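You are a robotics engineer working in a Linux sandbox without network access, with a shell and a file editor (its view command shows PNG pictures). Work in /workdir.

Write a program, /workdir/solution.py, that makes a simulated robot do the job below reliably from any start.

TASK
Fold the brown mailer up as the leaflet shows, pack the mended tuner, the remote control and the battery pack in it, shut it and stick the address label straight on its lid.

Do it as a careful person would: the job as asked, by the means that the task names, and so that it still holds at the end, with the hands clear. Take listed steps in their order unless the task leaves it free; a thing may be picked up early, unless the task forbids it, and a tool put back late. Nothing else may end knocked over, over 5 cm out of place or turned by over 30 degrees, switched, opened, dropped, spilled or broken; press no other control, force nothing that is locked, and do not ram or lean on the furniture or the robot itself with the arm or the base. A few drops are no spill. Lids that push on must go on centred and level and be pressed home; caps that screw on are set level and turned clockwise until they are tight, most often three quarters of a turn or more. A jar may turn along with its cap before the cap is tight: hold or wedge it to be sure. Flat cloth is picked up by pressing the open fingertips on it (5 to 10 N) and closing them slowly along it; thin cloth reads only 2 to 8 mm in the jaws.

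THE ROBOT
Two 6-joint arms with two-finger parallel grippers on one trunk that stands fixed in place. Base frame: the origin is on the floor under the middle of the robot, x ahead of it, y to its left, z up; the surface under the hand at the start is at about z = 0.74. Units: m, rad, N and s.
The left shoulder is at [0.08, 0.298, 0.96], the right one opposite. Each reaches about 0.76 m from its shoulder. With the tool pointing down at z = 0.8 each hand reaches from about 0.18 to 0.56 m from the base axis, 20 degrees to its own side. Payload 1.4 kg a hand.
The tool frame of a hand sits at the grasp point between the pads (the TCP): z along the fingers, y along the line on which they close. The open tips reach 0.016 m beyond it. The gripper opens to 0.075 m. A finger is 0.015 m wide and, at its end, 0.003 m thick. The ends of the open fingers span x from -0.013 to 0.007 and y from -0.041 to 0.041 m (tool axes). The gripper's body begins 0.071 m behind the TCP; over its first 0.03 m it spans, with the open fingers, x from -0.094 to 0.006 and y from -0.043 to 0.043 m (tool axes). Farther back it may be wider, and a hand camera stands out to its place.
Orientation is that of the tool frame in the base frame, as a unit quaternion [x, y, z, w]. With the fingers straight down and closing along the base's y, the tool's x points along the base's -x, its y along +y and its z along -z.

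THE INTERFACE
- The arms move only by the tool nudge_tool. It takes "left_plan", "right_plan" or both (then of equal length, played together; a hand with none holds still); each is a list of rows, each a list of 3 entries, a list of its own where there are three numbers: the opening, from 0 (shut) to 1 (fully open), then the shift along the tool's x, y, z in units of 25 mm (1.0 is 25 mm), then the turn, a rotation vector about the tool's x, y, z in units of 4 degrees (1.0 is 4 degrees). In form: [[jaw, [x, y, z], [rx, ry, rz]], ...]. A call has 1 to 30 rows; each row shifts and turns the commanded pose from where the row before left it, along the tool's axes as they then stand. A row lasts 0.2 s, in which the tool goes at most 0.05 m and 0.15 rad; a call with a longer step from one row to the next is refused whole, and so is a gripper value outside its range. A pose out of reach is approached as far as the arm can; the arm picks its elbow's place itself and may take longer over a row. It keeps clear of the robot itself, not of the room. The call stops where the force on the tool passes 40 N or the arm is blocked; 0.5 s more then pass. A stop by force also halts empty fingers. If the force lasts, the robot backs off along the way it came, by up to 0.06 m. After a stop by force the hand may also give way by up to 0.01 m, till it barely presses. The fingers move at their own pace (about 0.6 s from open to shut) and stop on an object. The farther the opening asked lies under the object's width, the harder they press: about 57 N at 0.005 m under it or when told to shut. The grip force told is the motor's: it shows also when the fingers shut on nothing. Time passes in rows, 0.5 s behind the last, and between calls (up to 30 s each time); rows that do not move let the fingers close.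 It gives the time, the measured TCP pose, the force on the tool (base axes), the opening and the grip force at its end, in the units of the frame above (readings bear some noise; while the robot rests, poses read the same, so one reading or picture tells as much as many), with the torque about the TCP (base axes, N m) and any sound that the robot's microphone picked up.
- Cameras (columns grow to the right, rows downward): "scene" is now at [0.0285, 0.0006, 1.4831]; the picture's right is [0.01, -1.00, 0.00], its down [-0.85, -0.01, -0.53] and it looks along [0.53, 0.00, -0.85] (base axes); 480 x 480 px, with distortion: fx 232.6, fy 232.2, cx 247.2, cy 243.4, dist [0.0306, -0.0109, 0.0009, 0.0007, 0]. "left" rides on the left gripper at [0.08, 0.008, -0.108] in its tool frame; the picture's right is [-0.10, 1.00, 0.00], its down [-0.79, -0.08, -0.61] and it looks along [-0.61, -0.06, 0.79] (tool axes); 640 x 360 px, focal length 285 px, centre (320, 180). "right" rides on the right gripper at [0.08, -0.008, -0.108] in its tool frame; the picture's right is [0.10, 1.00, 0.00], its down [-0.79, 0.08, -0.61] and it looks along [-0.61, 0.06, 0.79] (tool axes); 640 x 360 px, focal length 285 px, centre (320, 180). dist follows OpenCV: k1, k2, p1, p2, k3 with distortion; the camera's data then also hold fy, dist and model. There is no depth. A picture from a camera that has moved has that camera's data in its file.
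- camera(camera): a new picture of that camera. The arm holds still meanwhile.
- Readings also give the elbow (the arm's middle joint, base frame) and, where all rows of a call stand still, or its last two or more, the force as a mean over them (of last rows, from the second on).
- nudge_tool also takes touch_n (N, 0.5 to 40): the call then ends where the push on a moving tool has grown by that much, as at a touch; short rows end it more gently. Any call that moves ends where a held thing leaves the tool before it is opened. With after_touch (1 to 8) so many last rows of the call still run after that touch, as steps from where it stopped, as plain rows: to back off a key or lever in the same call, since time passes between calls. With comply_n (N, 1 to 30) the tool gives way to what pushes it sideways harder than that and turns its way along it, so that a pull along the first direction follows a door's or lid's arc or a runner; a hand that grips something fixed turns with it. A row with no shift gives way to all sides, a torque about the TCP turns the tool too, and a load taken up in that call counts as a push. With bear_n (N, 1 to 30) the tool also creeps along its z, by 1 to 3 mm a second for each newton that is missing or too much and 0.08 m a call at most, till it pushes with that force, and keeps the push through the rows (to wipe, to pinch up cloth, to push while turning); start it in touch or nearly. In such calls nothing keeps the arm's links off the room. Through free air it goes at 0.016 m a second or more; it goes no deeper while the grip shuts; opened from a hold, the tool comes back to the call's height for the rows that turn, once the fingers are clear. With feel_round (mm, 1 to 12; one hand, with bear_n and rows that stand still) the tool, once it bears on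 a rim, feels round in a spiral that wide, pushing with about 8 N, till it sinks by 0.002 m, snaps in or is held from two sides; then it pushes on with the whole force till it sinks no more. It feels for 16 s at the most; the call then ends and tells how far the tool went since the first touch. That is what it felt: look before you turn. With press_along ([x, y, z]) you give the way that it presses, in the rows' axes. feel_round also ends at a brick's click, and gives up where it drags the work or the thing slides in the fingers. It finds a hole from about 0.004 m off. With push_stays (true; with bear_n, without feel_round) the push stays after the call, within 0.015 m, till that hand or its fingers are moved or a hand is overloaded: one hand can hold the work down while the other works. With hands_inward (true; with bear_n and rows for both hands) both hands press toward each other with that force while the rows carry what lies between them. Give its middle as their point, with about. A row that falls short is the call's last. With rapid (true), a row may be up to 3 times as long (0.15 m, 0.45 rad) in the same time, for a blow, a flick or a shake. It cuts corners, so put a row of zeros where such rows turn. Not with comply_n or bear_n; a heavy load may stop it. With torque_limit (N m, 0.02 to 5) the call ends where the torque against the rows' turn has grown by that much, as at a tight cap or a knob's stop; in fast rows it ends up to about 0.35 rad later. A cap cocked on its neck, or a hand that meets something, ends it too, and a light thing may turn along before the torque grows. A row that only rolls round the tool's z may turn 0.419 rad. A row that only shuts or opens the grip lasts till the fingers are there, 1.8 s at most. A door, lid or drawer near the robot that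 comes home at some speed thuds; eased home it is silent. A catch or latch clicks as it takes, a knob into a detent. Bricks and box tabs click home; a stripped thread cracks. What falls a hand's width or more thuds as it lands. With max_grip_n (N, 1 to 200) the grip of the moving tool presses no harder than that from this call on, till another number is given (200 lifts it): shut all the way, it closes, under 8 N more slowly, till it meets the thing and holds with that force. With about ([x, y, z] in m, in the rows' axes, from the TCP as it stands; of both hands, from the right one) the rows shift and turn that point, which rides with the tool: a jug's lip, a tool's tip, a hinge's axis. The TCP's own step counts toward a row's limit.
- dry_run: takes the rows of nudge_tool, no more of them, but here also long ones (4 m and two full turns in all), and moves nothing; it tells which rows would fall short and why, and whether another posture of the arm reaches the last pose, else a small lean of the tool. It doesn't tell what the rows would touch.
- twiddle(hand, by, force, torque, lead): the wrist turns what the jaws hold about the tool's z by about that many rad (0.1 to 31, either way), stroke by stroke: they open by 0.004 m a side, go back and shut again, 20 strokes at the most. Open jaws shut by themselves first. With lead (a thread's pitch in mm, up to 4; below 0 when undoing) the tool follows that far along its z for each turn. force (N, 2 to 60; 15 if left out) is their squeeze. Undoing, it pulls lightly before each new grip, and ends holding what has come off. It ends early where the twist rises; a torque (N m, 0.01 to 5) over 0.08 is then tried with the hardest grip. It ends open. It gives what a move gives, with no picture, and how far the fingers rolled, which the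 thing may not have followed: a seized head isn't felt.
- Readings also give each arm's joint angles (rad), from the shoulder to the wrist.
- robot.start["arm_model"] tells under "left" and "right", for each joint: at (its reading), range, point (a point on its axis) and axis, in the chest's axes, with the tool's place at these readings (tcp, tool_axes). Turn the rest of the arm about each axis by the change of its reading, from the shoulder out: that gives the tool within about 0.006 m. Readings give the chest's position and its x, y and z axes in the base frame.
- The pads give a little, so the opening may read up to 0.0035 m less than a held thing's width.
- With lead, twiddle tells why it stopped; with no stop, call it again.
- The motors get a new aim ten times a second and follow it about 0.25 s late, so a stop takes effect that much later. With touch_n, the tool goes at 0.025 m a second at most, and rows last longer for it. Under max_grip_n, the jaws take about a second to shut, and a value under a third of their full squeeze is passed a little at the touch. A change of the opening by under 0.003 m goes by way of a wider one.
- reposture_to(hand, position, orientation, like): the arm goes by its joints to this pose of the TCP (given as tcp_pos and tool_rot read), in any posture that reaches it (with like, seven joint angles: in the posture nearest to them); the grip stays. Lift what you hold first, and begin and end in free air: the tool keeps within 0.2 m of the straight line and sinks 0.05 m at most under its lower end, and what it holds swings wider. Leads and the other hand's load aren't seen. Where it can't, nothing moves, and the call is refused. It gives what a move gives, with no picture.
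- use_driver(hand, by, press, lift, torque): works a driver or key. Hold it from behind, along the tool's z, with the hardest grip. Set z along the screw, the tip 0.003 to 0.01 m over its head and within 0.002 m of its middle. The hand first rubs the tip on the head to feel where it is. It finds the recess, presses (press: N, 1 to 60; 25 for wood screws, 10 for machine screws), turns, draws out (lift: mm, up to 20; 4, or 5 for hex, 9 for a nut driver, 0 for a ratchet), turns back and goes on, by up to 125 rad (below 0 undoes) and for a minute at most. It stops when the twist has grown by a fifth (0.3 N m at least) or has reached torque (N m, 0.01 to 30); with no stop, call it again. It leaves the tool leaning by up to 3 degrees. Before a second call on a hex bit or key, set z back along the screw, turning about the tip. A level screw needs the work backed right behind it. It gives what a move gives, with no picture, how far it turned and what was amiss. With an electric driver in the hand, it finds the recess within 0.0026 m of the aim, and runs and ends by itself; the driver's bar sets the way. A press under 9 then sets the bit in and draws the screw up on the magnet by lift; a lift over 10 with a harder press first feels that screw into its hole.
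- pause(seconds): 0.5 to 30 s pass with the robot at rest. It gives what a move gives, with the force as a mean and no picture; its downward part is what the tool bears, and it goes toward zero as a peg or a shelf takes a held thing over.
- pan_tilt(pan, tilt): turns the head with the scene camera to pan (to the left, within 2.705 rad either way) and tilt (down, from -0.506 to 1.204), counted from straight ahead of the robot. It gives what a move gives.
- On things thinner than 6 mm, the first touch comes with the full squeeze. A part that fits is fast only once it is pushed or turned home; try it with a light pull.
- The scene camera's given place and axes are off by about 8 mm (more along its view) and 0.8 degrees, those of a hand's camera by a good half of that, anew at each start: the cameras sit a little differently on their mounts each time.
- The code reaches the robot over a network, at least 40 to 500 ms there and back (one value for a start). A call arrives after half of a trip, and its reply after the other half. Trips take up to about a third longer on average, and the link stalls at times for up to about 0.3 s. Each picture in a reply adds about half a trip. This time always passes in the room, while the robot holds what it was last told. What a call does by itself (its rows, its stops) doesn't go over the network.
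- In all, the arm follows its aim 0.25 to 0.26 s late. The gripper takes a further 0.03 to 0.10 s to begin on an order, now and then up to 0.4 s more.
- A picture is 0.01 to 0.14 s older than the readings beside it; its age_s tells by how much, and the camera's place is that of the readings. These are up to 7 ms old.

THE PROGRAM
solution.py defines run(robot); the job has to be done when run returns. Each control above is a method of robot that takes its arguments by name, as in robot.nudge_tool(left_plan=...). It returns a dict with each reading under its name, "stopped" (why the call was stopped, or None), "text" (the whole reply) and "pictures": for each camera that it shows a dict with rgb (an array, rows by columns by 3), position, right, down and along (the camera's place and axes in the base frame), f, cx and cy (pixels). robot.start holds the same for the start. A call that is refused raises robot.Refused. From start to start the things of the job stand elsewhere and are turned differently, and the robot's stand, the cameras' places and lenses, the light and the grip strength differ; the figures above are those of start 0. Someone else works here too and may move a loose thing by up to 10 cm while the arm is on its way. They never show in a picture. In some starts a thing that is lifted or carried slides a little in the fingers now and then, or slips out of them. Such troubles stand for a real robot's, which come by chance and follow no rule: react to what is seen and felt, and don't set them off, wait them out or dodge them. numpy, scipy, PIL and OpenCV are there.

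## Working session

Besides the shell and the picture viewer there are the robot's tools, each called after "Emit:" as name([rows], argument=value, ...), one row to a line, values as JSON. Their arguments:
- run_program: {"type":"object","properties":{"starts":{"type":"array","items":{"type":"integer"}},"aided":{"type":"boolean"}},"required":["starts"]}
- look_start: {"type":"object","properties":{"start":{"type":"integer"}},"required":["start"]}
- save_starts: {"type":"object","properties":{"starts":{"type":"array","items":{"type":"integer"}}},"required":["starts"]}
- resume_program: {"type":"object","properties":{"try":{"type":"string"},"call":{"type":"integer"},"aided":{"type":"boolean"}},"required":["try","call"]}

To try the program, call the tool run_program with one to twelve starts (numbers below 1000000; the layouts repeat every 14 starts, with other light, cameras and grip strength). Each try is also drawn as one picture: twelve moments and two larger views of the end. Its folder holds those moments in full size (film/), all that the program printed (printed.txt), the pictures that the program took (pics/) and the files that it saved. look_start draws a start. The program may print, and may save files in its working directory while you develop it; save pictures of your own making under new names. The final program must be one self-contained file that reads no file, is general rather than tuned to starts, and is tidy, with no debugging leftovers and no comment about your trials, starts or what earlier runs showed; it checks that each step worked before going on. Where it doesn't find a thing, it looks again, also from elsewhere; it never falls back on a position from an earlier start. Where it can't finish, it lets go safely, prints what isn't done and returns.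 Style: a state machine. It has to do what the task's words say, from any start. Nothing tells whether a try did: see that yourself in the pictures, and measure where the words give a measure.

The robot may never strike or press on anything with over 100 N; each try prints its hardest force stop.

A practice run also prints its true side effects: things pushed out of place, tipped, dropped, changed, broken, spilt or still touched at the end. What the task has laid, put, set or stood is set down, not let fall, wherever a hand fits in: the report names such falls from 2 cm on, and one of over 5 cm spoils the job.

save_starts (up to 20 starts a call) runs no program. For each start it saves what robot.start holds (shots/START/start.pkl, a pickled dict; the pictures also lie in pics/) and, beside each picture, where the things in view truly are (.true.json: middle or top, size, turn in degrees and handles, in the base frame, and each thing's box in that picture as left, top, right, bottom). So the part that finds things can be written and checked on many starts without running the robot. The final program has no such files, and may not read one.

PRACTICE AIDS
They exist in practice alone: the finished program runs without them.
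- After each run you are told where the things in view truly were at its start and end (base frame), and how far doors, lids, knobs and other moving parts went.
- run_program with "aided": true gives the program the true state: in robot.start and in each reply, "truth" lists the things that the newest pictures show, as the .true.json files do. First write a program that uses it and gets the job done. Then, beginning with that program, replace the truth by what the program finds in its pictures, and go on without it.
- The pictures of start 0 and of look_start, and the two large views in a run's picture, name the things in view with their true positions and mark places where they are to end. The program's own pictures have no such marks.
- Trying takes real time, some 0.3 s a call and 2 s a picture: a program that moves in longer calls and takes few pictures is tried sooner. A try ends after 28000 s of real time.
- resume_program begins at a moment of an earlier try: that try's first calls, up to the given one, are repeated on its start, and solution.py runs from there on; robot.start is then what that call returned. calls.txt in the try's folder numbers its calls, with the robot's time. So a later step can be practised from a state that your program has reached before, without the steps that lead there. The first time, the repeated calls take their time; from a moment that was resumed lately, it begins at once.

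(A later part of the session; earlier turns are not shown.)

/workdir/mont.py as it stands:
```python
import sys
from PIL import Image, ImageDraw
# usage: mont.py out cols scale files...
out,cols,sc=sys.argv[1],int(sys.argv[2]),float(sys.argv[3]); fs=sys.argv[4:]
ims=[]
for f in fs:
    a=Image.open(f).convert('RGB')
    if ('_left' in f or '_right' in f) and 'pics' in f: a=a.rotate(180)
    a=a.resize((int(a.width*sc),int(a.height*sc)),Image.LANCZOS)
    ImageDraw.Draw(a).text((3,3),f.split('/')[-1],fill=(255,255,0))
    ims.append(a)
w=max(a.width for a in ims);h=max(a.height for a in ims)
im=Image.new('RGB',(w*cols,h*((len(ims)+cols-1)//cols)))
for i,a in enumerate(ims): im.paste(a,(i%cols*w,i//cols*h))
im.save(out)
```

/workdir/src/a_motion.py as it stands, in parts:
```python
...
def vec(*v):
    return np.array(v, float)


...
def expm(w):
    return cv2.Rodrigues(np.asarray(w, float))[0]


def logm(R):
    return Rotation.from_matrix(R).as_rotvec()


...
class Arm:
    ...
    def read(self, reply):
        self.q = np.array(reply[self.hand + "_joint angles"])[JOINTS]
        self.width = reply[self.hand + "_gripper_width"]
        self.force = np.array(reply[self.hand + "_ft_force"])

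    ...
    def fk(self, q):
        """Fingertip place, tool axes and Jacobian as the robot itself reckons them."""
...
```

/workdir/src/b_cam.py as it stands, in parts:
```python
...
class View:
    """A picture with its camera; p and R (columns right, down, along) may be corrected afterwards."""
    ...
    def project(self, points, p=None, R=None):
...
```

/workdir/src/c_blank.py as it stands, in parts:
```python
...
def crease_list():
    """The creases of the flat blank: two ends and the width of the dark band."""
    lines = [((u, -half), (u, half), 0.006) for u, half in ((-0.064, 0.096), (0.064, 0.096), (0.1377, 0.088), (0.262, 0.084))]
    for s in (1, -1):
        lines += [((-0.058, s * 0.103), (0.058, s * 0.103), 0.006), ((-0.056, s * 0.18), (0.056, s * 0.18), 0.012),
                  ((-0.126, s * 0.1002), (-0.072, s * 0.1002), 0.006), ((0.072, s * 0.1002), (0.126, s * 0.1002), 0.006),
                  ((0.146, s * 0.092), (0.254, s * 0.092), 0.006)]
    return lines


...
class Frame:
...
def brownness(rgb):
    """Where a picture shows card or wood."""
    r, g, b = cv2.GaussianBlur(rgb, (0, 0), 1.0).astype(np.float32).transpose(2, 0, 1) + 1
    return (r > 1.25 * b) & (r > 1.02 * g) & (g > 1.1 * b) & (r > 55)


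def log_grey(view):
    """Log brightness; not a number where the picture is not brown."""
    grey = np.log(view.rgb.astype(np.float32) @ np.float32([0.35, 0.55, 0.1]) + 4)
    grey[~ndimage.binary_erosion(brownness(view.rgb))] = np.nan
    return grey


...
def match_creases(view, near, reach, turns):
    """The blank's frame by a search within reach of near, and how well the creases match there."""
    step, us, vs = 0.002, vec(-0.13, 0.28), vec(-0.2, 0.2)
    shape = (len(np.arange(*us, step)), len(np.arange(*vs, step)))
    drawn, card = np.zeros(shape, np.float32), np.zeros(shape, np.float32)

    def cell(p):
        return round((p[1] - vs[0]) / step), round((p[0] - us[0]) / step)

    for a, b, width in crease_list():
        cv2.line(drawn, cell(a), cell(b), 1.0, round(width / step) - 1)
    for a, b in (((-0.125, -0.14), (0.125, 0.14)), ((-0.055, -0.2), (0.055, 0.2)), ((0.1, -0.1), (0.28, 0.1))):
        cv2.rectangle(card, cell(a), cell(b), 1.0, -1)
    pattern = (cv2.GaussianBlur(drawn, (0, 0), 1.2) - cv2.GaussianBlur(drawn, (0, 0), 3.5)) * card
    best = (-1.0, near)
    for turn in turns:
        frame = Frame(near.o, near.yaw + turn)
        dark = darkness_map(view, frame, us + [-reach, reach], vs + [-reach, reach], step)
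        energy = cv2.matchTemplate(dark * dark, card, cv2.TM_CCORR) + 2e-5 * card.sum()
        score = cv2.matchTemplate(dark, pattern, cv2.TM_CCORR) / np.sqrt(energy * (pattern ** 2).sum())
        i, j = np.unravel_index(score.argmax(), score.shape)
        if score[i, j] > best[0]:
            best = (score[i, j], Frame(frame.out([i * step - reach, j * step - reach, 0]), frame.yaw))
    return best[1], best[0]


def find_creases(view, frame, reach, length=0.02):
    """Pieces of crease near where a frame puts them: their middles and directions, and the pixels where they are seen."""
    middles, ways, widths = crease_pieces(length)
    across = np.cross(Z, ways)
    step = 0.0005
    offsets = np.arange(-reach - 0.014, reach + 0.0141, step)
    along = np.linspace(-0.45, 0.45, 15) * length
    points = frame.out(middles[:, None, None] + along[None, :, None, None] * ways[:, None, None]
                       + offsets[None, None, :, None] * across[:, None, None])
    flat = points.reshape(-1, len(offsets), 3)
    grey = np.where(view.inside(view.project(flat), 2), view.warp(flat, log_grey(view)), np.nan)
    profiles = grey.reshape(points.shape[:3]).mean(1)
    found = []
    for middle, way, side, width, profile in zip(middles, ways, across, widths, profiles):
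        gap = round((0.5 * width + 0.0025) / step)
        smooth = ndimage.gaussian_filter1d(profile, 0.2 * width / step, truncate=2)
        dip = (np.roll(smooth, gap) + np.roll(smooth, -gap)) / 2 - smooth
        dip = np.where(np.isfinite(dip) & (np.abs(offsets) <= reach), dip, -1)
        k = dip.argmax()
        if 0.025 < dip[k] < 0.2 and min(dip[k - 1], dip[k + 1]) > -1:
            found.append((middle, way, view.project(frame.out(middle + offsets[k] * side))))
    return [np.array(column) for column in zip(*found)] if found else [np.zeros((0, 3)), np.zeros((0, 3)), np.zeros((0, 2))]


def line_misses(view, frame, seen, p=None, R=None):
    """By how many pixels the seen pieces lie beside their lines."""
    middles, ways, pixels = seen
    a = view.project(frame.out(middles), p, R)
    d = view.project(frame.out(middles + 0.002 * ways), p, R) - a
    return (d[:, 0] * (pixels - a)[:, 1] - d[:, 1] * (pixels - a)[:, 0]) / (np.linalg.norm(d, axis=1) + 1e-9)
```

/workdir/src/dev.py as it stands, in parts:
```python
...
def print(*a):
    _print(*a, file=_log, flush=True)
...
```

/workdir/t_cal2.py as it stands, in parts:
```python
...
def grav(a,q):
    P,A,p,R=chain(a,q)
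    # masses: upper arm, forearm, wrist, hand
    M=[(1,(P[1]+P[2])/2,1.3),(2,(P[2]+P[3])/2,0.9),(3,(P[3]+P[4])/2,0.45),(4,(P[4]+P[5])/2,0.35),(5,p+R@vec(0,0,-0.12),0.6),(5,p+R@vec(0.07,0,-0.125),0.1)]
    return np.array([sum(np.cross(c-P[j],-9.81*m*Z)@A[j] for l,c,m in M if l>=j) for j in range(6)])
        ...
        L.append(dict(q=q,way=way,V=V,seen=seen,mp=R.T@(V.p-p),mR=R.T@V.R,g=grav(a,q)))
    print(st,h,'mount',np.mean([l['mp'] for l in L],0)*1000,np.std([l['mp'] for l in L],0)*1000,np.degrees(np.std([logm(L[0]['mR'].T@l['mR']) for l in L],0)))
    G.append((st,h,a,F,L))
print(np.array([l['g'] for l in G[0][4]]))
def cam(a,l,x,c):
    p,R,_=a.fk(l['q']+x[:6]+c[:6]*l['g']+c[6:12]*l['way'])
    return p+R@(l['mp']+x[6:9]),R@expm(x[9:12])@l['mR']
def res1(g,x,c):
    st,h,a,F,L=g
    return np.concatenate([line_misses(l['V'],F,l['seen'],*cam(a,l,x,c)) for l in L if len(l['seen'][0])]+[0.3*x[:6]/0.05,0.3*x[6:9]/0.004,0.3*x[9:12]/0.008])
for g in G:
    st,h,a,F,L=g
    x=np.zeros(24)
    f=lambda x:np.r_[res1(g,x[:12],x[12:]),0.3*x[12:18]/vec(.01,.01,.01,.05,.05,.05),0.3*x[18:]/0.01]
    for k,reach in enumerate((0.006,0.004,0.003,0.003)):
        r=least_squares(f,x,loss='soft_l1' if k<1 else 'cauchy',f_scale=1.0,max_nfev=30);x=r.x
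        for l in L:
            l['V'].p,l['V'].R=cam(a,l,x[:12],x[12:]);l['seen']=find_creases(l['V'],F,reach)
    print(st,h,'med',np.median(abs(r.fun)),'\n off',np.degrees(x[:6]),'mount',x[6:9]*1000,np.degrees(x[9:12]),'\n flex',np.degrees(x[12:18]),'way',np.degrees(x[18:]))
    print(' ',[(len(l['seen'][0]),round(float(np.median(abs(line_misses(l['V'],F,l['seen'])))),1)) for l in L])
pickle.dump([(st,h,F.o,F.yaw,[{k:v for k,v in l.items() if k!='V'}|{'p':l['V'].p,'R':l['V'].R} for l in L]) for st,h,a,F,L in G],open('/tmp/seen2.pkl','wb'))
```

```bash
cd /workdir && python3 - <<'E'
import re
s=open('src/c_blank.py').read()
s=s.replace("""                  ((0.146, s * 0.092), (0.254, s * 0.092), 0.006)]
""","""                  ((0.146, s * 0.092), (0.254, s * 0.092), 0.006)]
        lines += [((u, s * 0.11), (u, s * 0.154), 0.002) for u in (-0.0662, 0.0662)]
""")
s=s.replace("round(width / step) - 1)","max(2, round(width / step) - 1))")
s=s.replace("if 0.025 < dip[k] < 0.2 and","if (0.025 < dip[k] < 0.2 if width > 0.003 else dip[k] > 0.05) and")
s=s.replace("""    grey[~ndimage.binary_erosion(brownness(view.rgb))] = np.nan""","""    grey[~ndimage.binary_erosion(ndimage.binary_closing(brownness(view.rgb), iterations=3))] = np.nan""")
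open('src/c_blank.py','w').write(s)
E
cat > t_cal.py <<'E'
import pickle,time
exec(''.join(open(f'src/{f}.py').read() for f in('a_motion','b_cam','c_blank')))
np.set_printoptions(precision=1,suppress=True,linewidth=200)
OUT={};ims=[]
for st in (4,1):
  D=pickle.load(open(f'runs/011_start{st}/cal.pkl','rb'))
  T=D['end'];t=T['brown mailer']
  d=vec(*T['brown mailer left inner wall']['centre'])-T['brown mailer right inner wall']['centre']
  F=Frame([*t['centre'][:2],0.74],np.degrees(np.arctan2(-d[0],d[1])))
  OUT[st]=[]
  for h,q,way,pic in D['shots']:
    a=Arm(D['start'],h);pt,Rt,_=a.fk(q)
    V=View(pic);p0,R0=V.p.copy(),V.R.copy()
    off={(4,'left'):[0,0,-1,3,1.2,2.8],(4,'right'):[-1,0,-1,3,.3,-4],(1,'left'):[-1,0,-1,3.5,-1,-.5],(1,'right'):[-1,0,-1,4.5,0,-.5]}[st,h]
    p1,R1,_=a.fk(q+np.radians(off));dR=R1@Rt.T
    x0=np.r_[p1+dR@(p0-pt)-p0,logm(dR)]
    V.p,V.R=p0+x0[:3],expm(x0[3:])@R0
    f,sc=match_creases(V,F,0.02,np.arange(-3,3.1,1.5));x=x0
    for k,reach in enumerate((0.006,0.005,0.003,0.002)):
        seen=find_creases(V,f if k==0 else F,reach)
        r=least_squares(lambda x:np.r_[line_misses(V,F,seen,p0+x[:3],expm(x[3:])@R0),(x-x0)[:3]/0.01,(x-x0)[3:]/0.02],x,loss='soft_l1' if k<1 else 'cauchy',f_scale=0.7 if k<3 else 0.3)
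        x=r.x;V.p,V.R=p0+x[:3],expm(x[3:])@R0
    tip=V.p+expm(x[3:])@(pt-p0);ok=abs(r.fun[:-6])<0.6
    print(h[0],q,way,'%.2f'%sc,len(ok),ok.sum(),'tip',(tip-pt)*1000,'rot',np.degrees(x[3:]))
    if ok.sum()>=25 and ok.mean()>0.7: OUT[st].append((h,q,way,pic,[s[ok] for s in seen],F.o,F.yaw,D['start']))
pickle.dump(OUT,open('/tmp/seen.pkl','wb'))
E
python3 t_cal.py
```

```text
l [0.8 0.5 1.7 0.9 1.5 0.2] [ 1.  1. -1. -1. -1.  1.] 0.24 55 49 tip [-0.2 15.2 -0. ] rot [3.1 0.7 3. ]
l [ 0.7  0.7  1.3  1.   1.3 -1.7] [-1.  1. -1.  1. -1. -1.] 0.19 41 34 tip [-1.1 14.  -3.6] rot [3.9 1.8 2.7]
l [ 1.   0.7  1.7  0.6  1.7 -0. ] [1. 1. 1. 1. 1. 1.] 0.17 50 40 tip [ 1.3 17.  -1.3] rot [2.5 0.6 3.1]
l [ 0.5  0.7  1.6  0.6  1.6 -0.5] [-1.  1. -1.  1. -1. -1.] 0.19 48 46 tip [-4.8  8.7 -1.7] rot [1.9 2.1 3.1]
l [ 0.7  0.4  2.   0.4  1.5 -0.2] [ 1. -1.  1. -1. -1.  1.] 0.17 60 51 tip [-1.2 15.4 -5. ] rot [2.5 2.1 3.2]
l [ 0.9  0.3  2.1  0.3  1.7 -0.2] [ 1. -1.  1. -1.  1.  1.] 0.15 23 20 tip [  4.4   6.7 -19.9] rot [1.4 1.2 2.9]
l [0.6 0.6 1.7 0.5 1.7 0.4] [-1.  1. -1.  1.  1.  1.] 0.24 33 32 tip [-6.   7.  -0.1] rot [1.9 1.4 3. ]
l [0.7 0.8 1.3 1.  1.6 1.3] [ 1.  1. -1.  1. -1.  1.] 0.30 38 32 tip [ 0.6  8.7 -1.1] rot [3.1 0.7 3.2]
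l [ 0.7  0.8  1.4  0.5  1.6 -0.6] [-1. -1.  1. -1. -1. -1.] 0.09 40 37 tip [-3.  14.  -7.7] rot [2.4 2.4 3.3]
l [ 0.9  0.4  2.1  0.4  1.5 -0.5] [ 1. -1.  1. -1. -1.  1.] 0.25 41 39 tip [ 0.4 19.  -1.8] rot [3.5 1.  3.3]
l [ 0.9  1.   1.   1.3  1.6 -1.1] [ 1.  1. -1.  1.  1. -1.] 0.24 32 25 tip [ 4.8 15.3  2.5] rot [ 3.3 -0.3  2.7]
l [ 0.8  0.5  1.7  0.6  1.2 -1.5] [-1. -1.  1. -1. -1. -1.] 0.14 31 27 tip [-1.1 14.9 -9. ] rot [3.6 2.4 2.8]
l [0.8 0.9 1.3 0.8 1.6 0. ] [-1.  1. -1.  1.  1.  1.] 0.17 48 39 tip [-3.4 10.5 -0.6] rot [2.5 1.1 2.8]
l [ 1.   0.8  1.3  1.   1.6 -1. ] [ 1. -1.  1.  1. -1. -1.] 0.14 30 24 tip [ 4.5 18.4 -1.5] rot [ 3.5 -0.2  2.9]
r [0.5 0.6 1.6 0.7 1.5 0.5] [ 1.  1. -1. -1.  1.  1.] 0.27 41 37 tip [  7.1 -16.5  -1.8] rot [-2.8  2.5  2.8]
r [ 0.4  0.3  2.   0.6  1.4 -1. ] [-1. -1.  1. -1. -1. -1.] 0.23 54 50 tip [ 3.1 -2.  -2.1] rot [-2.2  3.   3.1]
r [ 0.5  0.5  1.7  0.8  1.2 -1.3] [ 1.  1. -1.  1. -1. -1.] 0.28 36 34 tip [ 3.1 -3.2  1.3] rot [-2.3  2.2  2.5]
r [0.4 0.4 2.1 0.6 1.6 0.5] [-1.  1.  1.  1.  1.  1.] 0.21 43 40 tip [  4.9 -12.4   2.3] rot [-1.8  3.7  3.4]
r [ 0.8  0.8  1.4  1.1  1.6 -1.1] [ 1.  1. -1.  1.  1. -1.] 0.24 26 25 tip [ 8.3 -9.   0.4] rot [-2.6  2.6  2.8]
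r [ 0.5  0.3  2.2  0.4  1.5 -0.9] [-1. -1.  1. -1. -1.  1.] 0.17 40 34 tip [ 3.4 -4.  -3.4] rot [-2.6  2.9  3.3]
r [ 0.3  1.   1.   1.2  1.6 -1.1] [-1.  1. -1.  1.  1. -1.] 0.23 44 41 tip [2.5 1.6 1.1] rot [-0.7  3.8  3.1]
r [ 0.6  0.6  1.6  1.1  1.6 -0.8] [ 1. -1.  1. -1.  1.  1.] 0.25 45 35 tip [ 9.  -4.9  1.2] rot [-1.7  4.1  2.9]
r [0.6 0.6 1.6 0.9 1.6 0.6] [ 1. -1.  1. -1.  1.  1.] 0.19 45 38 tip [ 10.8 -18.1   0.6] rot [-2.9  3.7  3. ]
r [ 0.7  0.7  1.6  0.9  1.6 -0.5] [ 1.  1.  1. -1.  1. -1.] 0.23 47 35 tip [10.2 -8.9  1.9] rot [-2.8  3.3  2.9]
r [ 0.6  0.4  1.9  1.   1.6 -1. ] [-1. -1.  1.  1.  1. -1.] 0.25 45 32 tip [ 5.2 -0.3  0.1] rot [-1.8  3.5  3.3]
r [ 0.5  0.9  1.3  1.   1.6 -1.1] [-1.  1. -1.  1.  1. -1.] 0.33 42 26 tip [ 6.8 -1.3  1.8] rot [-1.7  3.8  3.2]
r [ 0.4  0.7  1.5  1.   1.6 -0.9] [-1. -1.  1. -1.  1.  1.] 0.30 40 32 tip [ 5.9 -0.9  0.6] rot [-1.3  4.3  3.4]
r [0.8 1.  0.8 1.4 1.5 0.1] [ 1.  1. -1.  1. -1.  1.] 0.25 51 39 tip [ 16.3 -12.9   1.1] rot [-2.9  2.7  3. ]
l [ 0.8  0.9  1.1  1.2  1.6 -0.5] [ 1.  1. -1.  1.  1. -1.] 0.16 51 39 tip [12.5 15.3  0.8] rot [3.9 1.9 0.8]
l [0.5 0.4 2.  0.6 1.6 0.7] [-1. -1.  1. -1.  1.  1.] 0.15 18 10 tip [-0.9 15.2 -3.1] rot [1.7 2.7 0.1]
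l [ 0.6  0.4  1.8  1.   1.6 -0.8] [ 1. -1. -1.  1.  1. -1.] 0.18 41 32 tip [ 9.1 12.  -2. ] rot [2.6 2.8 0.6]
l [ 0.6  0.3  1.9  0.4  1.5 -0.3] [ 1. -1.  1. -1.  1.  1.] 0.12 49 46 tip [ 7.2 16.6 -9.8] rot [3.6 3.3 1.1]
l [ 0.5  0.8  1.4  0.6  1.5 -0.8] [-1.  1. -1.  1.  1. -1.] 0.20 27 19 tip [ 6.5 12.4 -6.6] rot [0.9 5.4 0.4]
l [ 0.8  0.6  1.5  0.5  1.5 -0.1] [ 1. -1.  1. -1.  1.  1.] 0.15 42 39 tip [ 10.3  20.  -10.8] rot [4.3 3.  0.6]
l [ 0.8  0.6  1.8  0.8  1.5 -1.4] [ 1. -1.  1.  1.  1. -1.] 0.13 23 11 tip [13.1 14.2 -1.4] rot [-0.4  6.1 -1.1]
l [ 0.4  0.6  1.7  0.5  1.5 -0.4] [-1.  1. -1. -1.  1.  1.] 0.15 25 23 tip [ 7.7 17.4 -8.5] rot [-1.1  6.5 -2. ]
l [ 0.5  0.7  1.6  0.8  1.5 -1.2] [ 1.  1.  1.  1.  1. -1.] 0.20 38 32 tip [ 7.1 10.9 -2.4] rot [2.3 3.  0.9]
l [ 0.6  1.1  0.7  1.1  1.5 -0. ] [ 1.  1. -1.  1.  1.  1.] 0.21 33 25 tip [ 4.9 18.7 -3.6] rot [3.9 3.7 0.5]
l [ 0.6  1.2  0.6  1.4  1.7 -0.7] [ 1. -1.  1. -1.  1. -1.] 0.16 25 16 tip [ 1.6 22.5  3.5] rot [-1.7  0.8  2.7]
l [ 0.9  0.5  1.9  0.6  1.3 -0.6] [ 1. -1.  1. -1. -1.  1.] 0.09 11 8 tip [-10.    0.9   6.8] rot [ 1.3  2.2 -1. ]
l [ 0.6  1.   0.9  1.   1.6 -0.2] [-1.  1. -1.  1.  1.  1.] 0.21 32 25 tip [ 5.  15.2 -2.3] rot [4.2 3.3 0.5]
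l [0.4 0.6 1.8 0.5 1.7 0.4] [-1. -1.  1. -1.  1.  1.] 0.17 35 32 tip [-2.2 13.6 -4.2] rot [2.6 4.1 0.7]
r [ 0.5  0.7  1.6  0.8  1.6 -0.5] [ 1.  1. -1. -1. -1. -1.] 0.29 41 38 tip [  1.1 -12.    1.4] rot [-1.2  5.7 -0.8]
r [ 0.4  0.2  2.   0.5  1.4 -0. ] [-1. -1.  1. -1. -1.  1.] 0.23 56 52 tip [-0.9 -8.5 -6.4] rot [-0.8  6.1 -0. ]
r [1.  0.8 1.4 0.7 1.7 0.7] [ 1.  1. -1.  1.  1.  1.] 0.11 19 17 tip [ -4.3 -18.2  -0.2] rot [-3.6  2.6  0.5]
r [ 0.6  1.1  0.9  1.2  1.6 -0.6] [-1.  1. -1.  1.  1. -1.] 0.28 33 25 tip [  2.4 -14.3   3.4] rot [-2.3  4.8 -0.6]
r [0.5 0.8 1.5 0.5 1.6 0.5] [-1. -1.  1. -1.  1.  1.] 0.23 24 20 tip [ -1.4 -13.9  -8.1] rot [-1.9  3.8  0.2]
r [ 0.8  0.9  1.2  1.2  1.6 -0.8] [ 1.  1. -1.  1.  1. -1.] 0.31 34 26 tip [  6.2 -18.4   3.3] rot [-3.   3.8 -0.9]
r [0.9 1.1 0.8 1.1 1.6 0.6] [ 1.  1. -1. -1.  1.  1.] 0.16 32 24 tip [  7.6 -24.8   0.4] rot [-2.8  4.4 -0.2]
r [ 0.8  0.5  1.9  0.8  1.6 -0.3] [-1. -1.  1. -1.  1. -1.] 0.16 29 21 tip [  5.1 -15.6   2.2] rot [-2.7  4.5 -0.7]
r [ 0.7  0.6  1.5  1.   1.5 -0.8] [-1.  1. -1.  1. -1. -1.] 0.28 44 35 tip [  4.2 -15.8  -1. ] rot [-3.1  4.9 -0.2]
r [ 0.9  0.6  1.7  1.   1.6 -0.7] [1. 1. 1. 1. 1. 1.] 0.25 36 25 tip [  8.3 -18.5   3.6] rot [-3.8  3.7 -0.9]
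r [0.5 1.  1.2 1.2 1.6 0.6] [-1.  1. -1.  1. -1.  1.] 0.24 26 18 tip [  2.1 -11.    7.4] rot [-1.8  4.9 -0.9]
r [ 0.7  0.1  2.3  0.3  1.5 -0.5] [ 1. -1.  1. -1. -1. -1.] 0.15 23 21 tip [-16.5 -29.5   9.8] rot [-2.4  5.4 -0.5]
r [0.5 0.6 1.6 0.7 1.6 0.1] [-1.  1. -1.  1.  1.  1.] 0.29 39 34 tip [  0.2 -12.9  -2. ] rot [-1.8  5.8  0. ]
r [0.8 0.6 1.5 1.1 1.5 1. ] [ 1.  1. -1.  1. -1.  1.] 0.23 44 32 tip [  9.2 -20.2   4.3] rot [-2.3  5.1 -0.8]
```

```bash
cd /workdir && python3 - <<'E'
s=open('t_cal2.py').read()
s=s[:s.index("print(np.array([l['g']")]
s=s.replace("    print(st,h,'mount'","    0 and print(st,h,'mount'")
s+='''
def cam(a,l,x,c):
    p,R,_=a.fk(l['q']+x[:6]+c[:6]*l['g']+c[6:12]*l['way']+c[12:18]*np.tanh(l['g']/0.05))
    return p+R@(l['mp']+x[6:9]),R@expm(x[9:12])@l['mR']
# linearise each picture: own best pose + sqrt information
for st,h,a,F,L in G:
    for l in L:
        V=l['V'];p0,R0=V.p,V.R
        r=least_squares(lambda x:line_misses(V,F,l['seen'],p0+x[:3],expm(x[3:])@R0),np.zeros(6))
        l['p'],l['R']=p0+r.x[:3],expm(r.x[3:])@R0
        C=np.linalg.inv(r.jac.T@r.jac/0.4**2+1e-3*np.eye(6))+np.diag([0.0004]*3+[0.001]*3)**2
        l['W']=np.linalg.cholesky(np.linalg.inv(C)).T
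def res(x,use,verbose=False):
    c=x[:18]*use;out=[x[:6]/vec(.01,.01,.01,.05,.05,.05),x[6:18]/0.02]
    for i,(st,h,a,F,L) in enumerate(G):
        y=x[18+12*i:30+12*i];b=x[66+3*(i//2):69+3*(i//2)];B=expm([0,0,b[2]])
        for l in L:
            p,R=cam(a,l,y,c);p=F.o+B@(p-F.o)+[b[0],b[1],0];R=B@R
            e=np.r_[p-l['p'],logm(R@l['R'].T)];out.append(l['W']@e)
            if verbose:print(st,h[0],'tip',(e[:3]+np.cross(e[3:],a.fk(l['q'])[0]-p))*1000,np.degrees(e[3:]),round(np.linalg.norm(out[-1]),1))
        out+=[y[:6]/0.04,y[6:9]/0.004,y[9:]/0.008,b/[.0005,.0005,.003]]
    return np.concatenate(out)
for use in ([1,0,0],[1,1,0],[1,1,1]):
    u=np.repeat(use,6)
    r=least_squares(res,np.zeros(72),args=(u,),loss='soft_l1',f_scale=2,max_nfev=15);x=r.x
    print(use,'cost',r.cost,len(r.fun),'\\n flex',np.degrees(x[:6]),'way',np.degrees(x[6:12]),'sgn',np.degrees(x[12:18]))
    for i in range(4):y=x[18+12*i:30+12*i];print('  off',np.degrees(y[:6]),'mount',y[6:9]*1000,np.degrees(y[9:]))
res(x,u,True)
'''
open('t_cal2.py','w').write(s)
E
time python3 t_cal2.py
```

```text
[1, 0, 0] cost 784.5220259644298 318 
 flex [ 0.   -0.05  0.29  0.03  1.29 -0.4 ] way [ 0. -0.  0.  0.  0. -0.] sgn [ 0.  0.  0. -0.  0.  0.]
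  off [ 0.95 -0.4   1.02  1.13  2.18  2.12] mount [ 2.22 -1.68 -2.1 ] [ 0.53  0.33 -1.8 ]
  off [-0.4   1.05 -0.47  2.66  0.18 -2.02] mount [-8.56 -6.81 -6.47] [-0.02  0.12 -1.65]
  off [-0.    0.87 -0.18  2.33  0.34  0.09] mount [ 0.48  3.85 -4.84] [-0.65  0.93 -0.11]
  off [-1.07  0.47  0.55  2.83 -1.42 -0.09] mount [-4.17 -1.38 -7.65] [-0.22  1.18 -0.05]
[1, 1, 0] cost 1470.1342635087558 318 
 flex [ 0.    0.01  0.66 -0.27  0.07  0.03] way [-0.23 -0.18  0.08  0.17 -0.   -0.11] sgn [ 0. -0. -0. -0.  0. -0.]
  off [-0.27 -0.24 -0.04  0.18  0.7   0.74] mount [-0.11 -4.   -8.41] [-0.36  0.04 -0.71]
  off [ 0.25  0.14 -0.04  0.47  0.13 -0.86] mount [ -9.98  -7.71 -11.76] [-0.12  0.22 -0.78]
  off [-0.29  0.11  0.05  0.41  0.25  0.05] mount [-2.65  6.76 -9.22] [-0.13  0.43 -0.1 ]
  off [-0.4   0.16  0.29  0.54 -0.22  0.15] mount [ -2.2   -1.47 -11.94] [-0.46  0.18  0.16]
[1, 1, 1] cost 1325.9242408540904 318 
 flex [ 0.   -0.01  0.63 -0.12  0.06  0.02] way [-0.24 -0.13  0.07  0.1  -0.   -0.07] sgn [ 0.    0.2   0.23 -0.22  0.09  0.19]
  off [-0.12 -0.26 -0.03  0.19  0.77  0.78] mount [ 0.46 -3.94 -9.02] [-0.35  0.05 -0.74]
  off [ 0.21  0.14 -0.09  0.5   0.14 -0.89] mount [ -9.94  -7.17 -12.08] [-0.11  0.22 -0.81]
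  off [-0.23  0.13  0.05  0.48  0.29  0.06] mount [ -2.78   6.05 -10.09] [-0.22  0.5  -0.11]
  off [-0.42  0.19  0.3   0.61 -0.29  0.17] mount [ -2.15  -1.68 -12.75] [-0.55  0.22  0.18]
4 l tip [ 2.79 -3.05  0.42] [-0.18  0.52 -0.02] 12.1
4 l tip [ 1.63  3.19 -2.21] [-1.47  0.31  0.28] 13.0
4 l tip [ 1.64 -1.88  1.51] [0.07 0.33 0.15] 9.1
4 l tip [-3.4   1.01 -0.65] [-0.11 -0.05 -0.08] 8.1
4 l tip [-1.33  0.04  0.94] [-0.14 -0.24 -0.  ] 5.6
4 l tip [ 0.32  1.66 -1.82] [ 0.06  0.31 -0.18] 6.3
4 l tip [ 3.99  2.39 -0.09] [-0.42  1.16 -0.18] 18.7
4 l tip [-1.18  2.25 -1.67] [-0.16 -0.28 -0.21] 7.1
4 l tip [ 0.9  -3.17  0.79] [-1.24 -0.15 -0.12] 15.5
4 l tip [ 0.84 -0.73  1.27] [-0.4   1.03  0.18] 7.8
4 l tip [ 0.35  5.06 -2.27] [-1.13 -0.01  0.26] 11.9
4 l tip [1.83 0.62 0.16] [ 0.14  0.39 -0.09] 7.5
4 r tip [ 0.36 -2.16 -0.04] [0.75 0.04 0.2 ] 6.9
4 r tip [-0.88 -0.97 -0.13] [ 0.22  0.   -0.06] 3.9
4 r tip [ 0.3  -2.34 -1.54] [0.45 0.31 0.02] 4.7
4 r tip [-0.2  -3.49  0.65] [ 0.36 -0.45  0.  ] 11.0
4 r tip [-2.95  5.01  0.93] [-0.4   0.05  0.08] 10.6
4 r tip [-1.72 -0.08  3.14] [ 0.33 -0.22 -0.19] 9.6
4 r tip [ 5.64  6.12 -2.03] [-0.69 -0.17  0.13] 20.0
4 r tip [ 0.75  1.43 -1.77] [-0.39 -0.52 -0.01] 7.9
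4 r tip [-2.06 -3.69 -0.72] [ 0.45 -0.56 -0.08] 9.4
4 r tip [-1.36  0.72 -0.48] [ 0.34 -0.39 -0.17] 7.2
4 r tip [-0.32 -1.22  0.14] [-0.56  0.19  0.02] 6.7
4 r tip [ 0.38  2.84 -1.9 ] [-0.42 -0.5   0.  ] 11.3
4 r tip [-0.11  0.86  0.64] [ 0.25  0.25 -0.03] 4.5
1 l tip [ 1.42 -0.2  -0.06] [-0.51  0.61 -0.01] 8.7
1 l tip [-0.35  0.16  0.93] [ 0.26  0.43 -0.  ] 5.8
1 l tip [-2.42  4.91 -0.28] [-0.77 -0.05 -0.13] 13.2
1 l tip [-0.44  4.38 -1.67] [-0.77 -0.26  0.21] 10.7
1 l tip [-0.38  0.36 -0.05] [ 0.1  -0.27 -0.06] 3.5
1 l tip [ 5.89  0.35 -2.06] [-1.15 -0.41  0.03] 14.1
1 l tip [ 2.3  -0.1  -2.78] [-1.36 -0.2   0.  ] 9.2
1 l tip [-1.31  2.48 -0.16] [-0.68 -0.53 -0.38] 13.8
1 r tip [-1.12 -0.76  1.72] [-0.01 -1.51 -0.16] 19.6
1 r tip [-4.38 -5.17  0.12] [-0.08 -1.7   0.11] 22.3
1 r tip [-0.44  1.95 -2.99] [-0.   -0.48  0.08] 10.7
1 r tip [-0.39  2.27 -2.08] [-0.17 -0.11 -0.19] 7.0
1 r tip [-1.8   0.06 -0.92] [ 0.41 -1.12 -0.34] 10.1
1 r tip [-2.54 -1.44 -1.65] [ 0.44 -1.7  -0.17] 9.1
1 r tip [-1.19  0.57 -2.57] [-0.17 -1.87 -0.16] 15.9
real	0m20.149s
user	0m23.255s
sys	0m0.076s
```

```bash
cd /workdir && python3 - <<'E'
s=open('t_cal2.py').read()
s=s.replace("r=least_squares(res,np.zeros(72),args=(u,),loss='soft_l1',f_scale=2,max_nfev=15)","r=least_squares(res,np.zeros(72),args=(u,),max_nfev=6);r=least_squares(res,r.x,args=(u,),loss='soft_l1',f_scale=2,max_nfev=8)")
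s=s.replace("if verbose:print","if verbose and np.linalg.norm(out[-1])>3.5:print")
open('t_cal2.py','w').write(s)
E
time python3 t_cal2.py
```

```text
[1, 0, 0] cost 690.5903578505078 318 
 flex [ 0.   -0.03  0.13  0.54  1.01 -2.5 ] way [-0.  0.  0. -0.  0. -0.] sgn [-0.  0.  0. -0. -0. -0.]
  off [ 0.78 -0.79  1.62  1.34  1.87  3.69] mount [ 1.81  1.22 -0.92] [ 0.22  0.33 -0.13]
  off [-0.4   0.69 -0.38  3.39  0.19 -3.67] mount [-7.99 -3.74 -3.04] [-0.1   0.07 -0.05]
  off [-0.11  0.86 -0.86  3.75  0.43  0.05] mount [ 1.05  4.78 -0.16] [-0.59  0.48 -0.1 ]
  off [-1.1  -0.17 -0.73  5.25 -1.41 -0.29] mount [-2.83 -2.07  3.45] [-0.17  1.07  0.06]
[1, 1, 0] cost 485.591211116266 318 
 flex [ 0.   -0.01  0.18  0.39  0.34 -0.53] way [-0.22 -0.09  0.02 -0.04 -0.09 -0.08] sgn [ 0.  0.  0. -0.  0.  0.]
  off [ 0.53 -0.31  0.29  2.05  1.76  3.18] mount [2.69 0.86 0.08] [ 0.2   0.16 -0.13]
  off [-0.57  1.23 -1.5   3.84  0.17 -3.63] mount [-7.22 -3.38 -3.09] [ 0.02 -0.14 -0.06]
  off [-0.18  1.1  -1.54  3.79  0.51 -0.16] mount [-0.54  4.59 -0.53] [-0.51  0.58 -0.12]
  off [-1.47  0.69 -1.71  5.49 -1.34 -0.6 ] mount [-3.31 -1.49  1.21] [-0.21  0.74  0.03]
[1, 1, 1] cost 480.90700201431827 318 
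 flex [ 0.   -0.01  0.19  0.28  0.43 -4.27] way [-0.22 -0.09  0.02 -0.05 -0.09 -0.08] sgn [ 0.    0.33 -0.6   0.03 -0.03  0.3 ]
  off [ 0.54 -0.64  0.78  2.11  1.78  3.2 ] mount [2.7  0.89 0.21] [ 0.22  0.15 -0.13]
  off [-0.58  0.86 -0.96  3.88  0.17 -3.64] mount [-7.29 -3.41 -2.79] [ 0.01 -0.14 -0.06]
  off [-0.2   0.75 -0.98  3.8   0.5  -0.16] mount [-0.62  4.56 -0.49] [-0.5   0.57 -0.12]
  off [-1.48  0.35 -1.23  5.6  -1.35 -0.63] mount [-3.35 -1.46  1.59] [-0.19  0.73  0.03]
4 l tip [ 0.55 -1.23  0.91] [-0.07 -0.01  0.08] 3.8
4 l tip [-0.51  0.59 -0.3 ] [ 0.22 -0.02 -0.06] 3.6
4 l tip [-0.99  0.32 -0.27] [0.25 0.11 0.07] 4.1
4 l tip [ 1.34  0.5  -2.67] [-0.32 -0.02 -0.23] 3.8
4 l tip [-0.92 -1.02  0.73] [ 0.1  -0.05 -0.27] 4.5
4 l tip [ 1.66 -0.68 -1.28] [-0.42  0.02 -0.11] 4.5
4 l tip [ 0.1  -0.06  2.14] [ 0.06 -0.01  0.14] 5.1
4 r tip [ 0.95 -1.43 -0.11] [0.   0.34 0.01] 4.2
4 r tip [ 1.55 -1.43 -0.7 ] [ 0.56  0.05 -0.11] 4.0
4 r tip [-0.97  5.1   0.83] [-0.    0.65  0.  ] 10.7
4 r tip [0.58 0.8  1.8 ] [-0.39  0.13  0.03] 5.1
4 r tip [ 0.79 -1.46 -1.49] [-0.27  0.    0.14] 6.0
4 r tip [-0.8  -0.06 -0.02] [ 0.24 -0.52  0.  ] 4.5
4 r tip [-0.28  1.14 -0.59] [ 0.38 -0.21 -0.09] 5.3
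4 r tip [-0.1  -0.19  1.53] [-0.02  0.4  -0.01] 3.5
4 r tip [-1.   -0.69 -0.98] [-0.04 -0.15  0.04] 3.6
4 r tip [-1.21 -0.66  1.09] [0.6  0.1  0.01] 5.7
1 l tip [-0.68  0.45  0.47] [-0.38  0.17 -0.1 ] 4.1
1 l tip [-0.18 -0.67  0.06] [-0.1  -0.2   0.38] 4.1
1 l tip [ 0.33  0.05 -0.26] [ 0.41 -0.29 -0.05] 4.1
1 l tip [ 0.26  0.31 -1.17] [-0.71 -0.37  0.15] 4.3
1 l tip [-0.27  0.68 -1.99] [-0.76 -0.26  0.06] 4.6
1 l tip [ 0.36  0.6  -1.26] [-0.03  0.2  -0.27] 4.6
1 r tip [ 0.75 -1.25  0.43] [-0.18 -0.13 -0.02] 4.3
1 r tip [ 0.41 -1.35  1.86] [-0.24 -0.04  0.28] 6.9
1 r tip [-0.68 -0.28 -1.92] [0.08 0.44 0.14] 3.5
1 r tip [-0.48  0.33 -1.32] [-0.19  0.84 -0.13] 7.0
1 r tip [-1.93  0.86  0.56] [ 0.01 -0.21 -0.21] 4.3
1 r tip [-1.46  0.9  -0.42] [-0.03 -0.14 -0.12] 3.8
real	0m26.166s
user	0m29.784s
sys	0m0.084s
```

```bash
cd /workdir && python3 - <<'E'
s=open('t_cal2.py').read()
s=s.replace("for use in ([1,0,0],[1,1,0],[1,1,1]):","for use in ([1,1,0],):").replace("res(x,u,True)\n","")
s+='''
for i,(st,h,a,F,L) in enumerate(G):
    D=pickle.load(open(f'runs/011_start{st}/cal.pkl','rb'));y=x[18+12*i:30+12*i]
    for hh,q,f in D['touch']:
        if hh==h:
            p,R,_=a.fk(q+y[:6]+x[:6]*grav(a,q))
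            print(st,h,[round(((p+R@vec(dx,0,0))[2]-0.743)*1000,1) for dx in(-0.007,0,0.007)],round((a.fk(q)[0][2]-0.743)*1000,1),f,round(np.degrees(np.arccos(-R[2,2]))))
    l=L[0];V=l['V'];mp=l['mp']+y[6:9];mR=expm(y[9:])@l['mR']
    im=np.median([l['V'].rgb for l in L],0).astype(np.uint8)
    im=cv2.resize(im[100:200,250:390],None,fx=5,fy=5,interpolation=cv2.INTER_CUBIC)
    for dx in(-0.007,0,0.007):
        px=(V.project(vec(dx,0,0),mp,mR)-[250,100]+0.5)*5;cv2.circle(im,tuple(int(v) for v in px),3,(0,255,0),-1)
    cv2.imwrite(f'/tmp/f{i}.png',im[...,::-1])
'''
open('t_cal3.py','w').write(s)
E
rm -f v/a.png; python3 t_cal3.py | sed 's/np.float64//g' && python3 mont.py v/a.png 2 0.8 /tmp/f?.png
```

```text
[1, 1, 0] cost 485.591211116266 318 
 flex [ 0.   -0.01  0.18  0.39  0.34 -0.53] way [-0.22 -0.09  0.02 -0.04 -0.09 -0.08] sgn [ 0.  0.  0. -0.  0.  0.]
  off [ 0.53 -0.31  0.29  2.05  1.76  3.18] mount [2.69 0.86 0.08] [ 0.2   0.16 -0.13]
  off [-0.57  1.23 -1.5   3.84  0.17 -3.63] mount [-7.22 -3.38 -3.09] [ 0.02 -0.14 -0.06]
  off [-0.18  1.1  -1.54  3.79  0.51 -0.16] mount [-0.54  4.59 -0.53] [-0.51  0.58 -0.12]
  off [-1.47  0.69 -1.71  5.49 -1.34 -0.6 ] mount [-3.31 -1.49  1.21] [-0.21  0.74  0.03]
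4 left [(0.2), (0.1), (0.0)] -0.7 [0.3 1.1 9.3] 1
4 left [(2.3), (1.0), (-0.3)] 2.4 [-0.9 -0.5  8.8] 13
4 left [(3.6), (1.4), (-0.8)] 3.2 [-3.5  0.1 10.6] 19
4 left [(2.1), (1.1), (0.0)] 1.7 [-1.2  1.4 13.8] 9
4 left [(1.8), (1.0), (0.2)] 0.9 [ 1.2 -1.8  8.9] 8
4 right [(-1.8), (-2.8), (-3.7)] 3.5 [-0.5 -1.2 10.6] 11
4 right [(-1.7), (-2.3), (-2.8)] 0.2 [-0.9  0.  12.3] 5
4 right [(-5.2), (-5.1), (-5.0)] -1.1 [-2.2  0.9  5.1] 4
4 right [(-2.2), (-2.1), (-2.0)] 0.1 [1.6 1.1 8.3] 1
4 right [(-3.8), (-3.1), (-2.4)] -1.3 [-1.9  1.3  7.9] 6
1 left [(-2.4), (-1.1), (0.2)] -2.0 [-1.2  0.   6.4] 10
1 left [(2.6), (-0.2), (-3.1)] 8.0 [-5.   2.3 17.7] 24
1 left [(-1.5), (-1.5), (-1.6)] 1.0 [ 0.   0.  11.8] 2
1 left [(-1.2), (-2.1), (-3.0)] 2.9 [1.  2.1 7.1] 9
1 left [(-0.1), (-1.2), (-2.4)] 4.2 [-0.5 -0.4  7.7] 10
1 right [(-0.5), (-0.0), (0.4)] -3.7 [1.8 1.8 5.9] 5
1 right [(0.1), (0.5), (0.8)] -2.5 [1.1 1.8 6.4] 5
1 right [(-0.0), (-0.2), (-0.4)] -2.2 [4.  3.5 9.1] 3
1 right [(-0.3), (1.0), (2.3)] -4.3 [-1.3  0.5  7.1] 12
1 right [(1.6), (0.2), (-1.1)] 2.0 [-2.7 -0.8 10.3] 11
```

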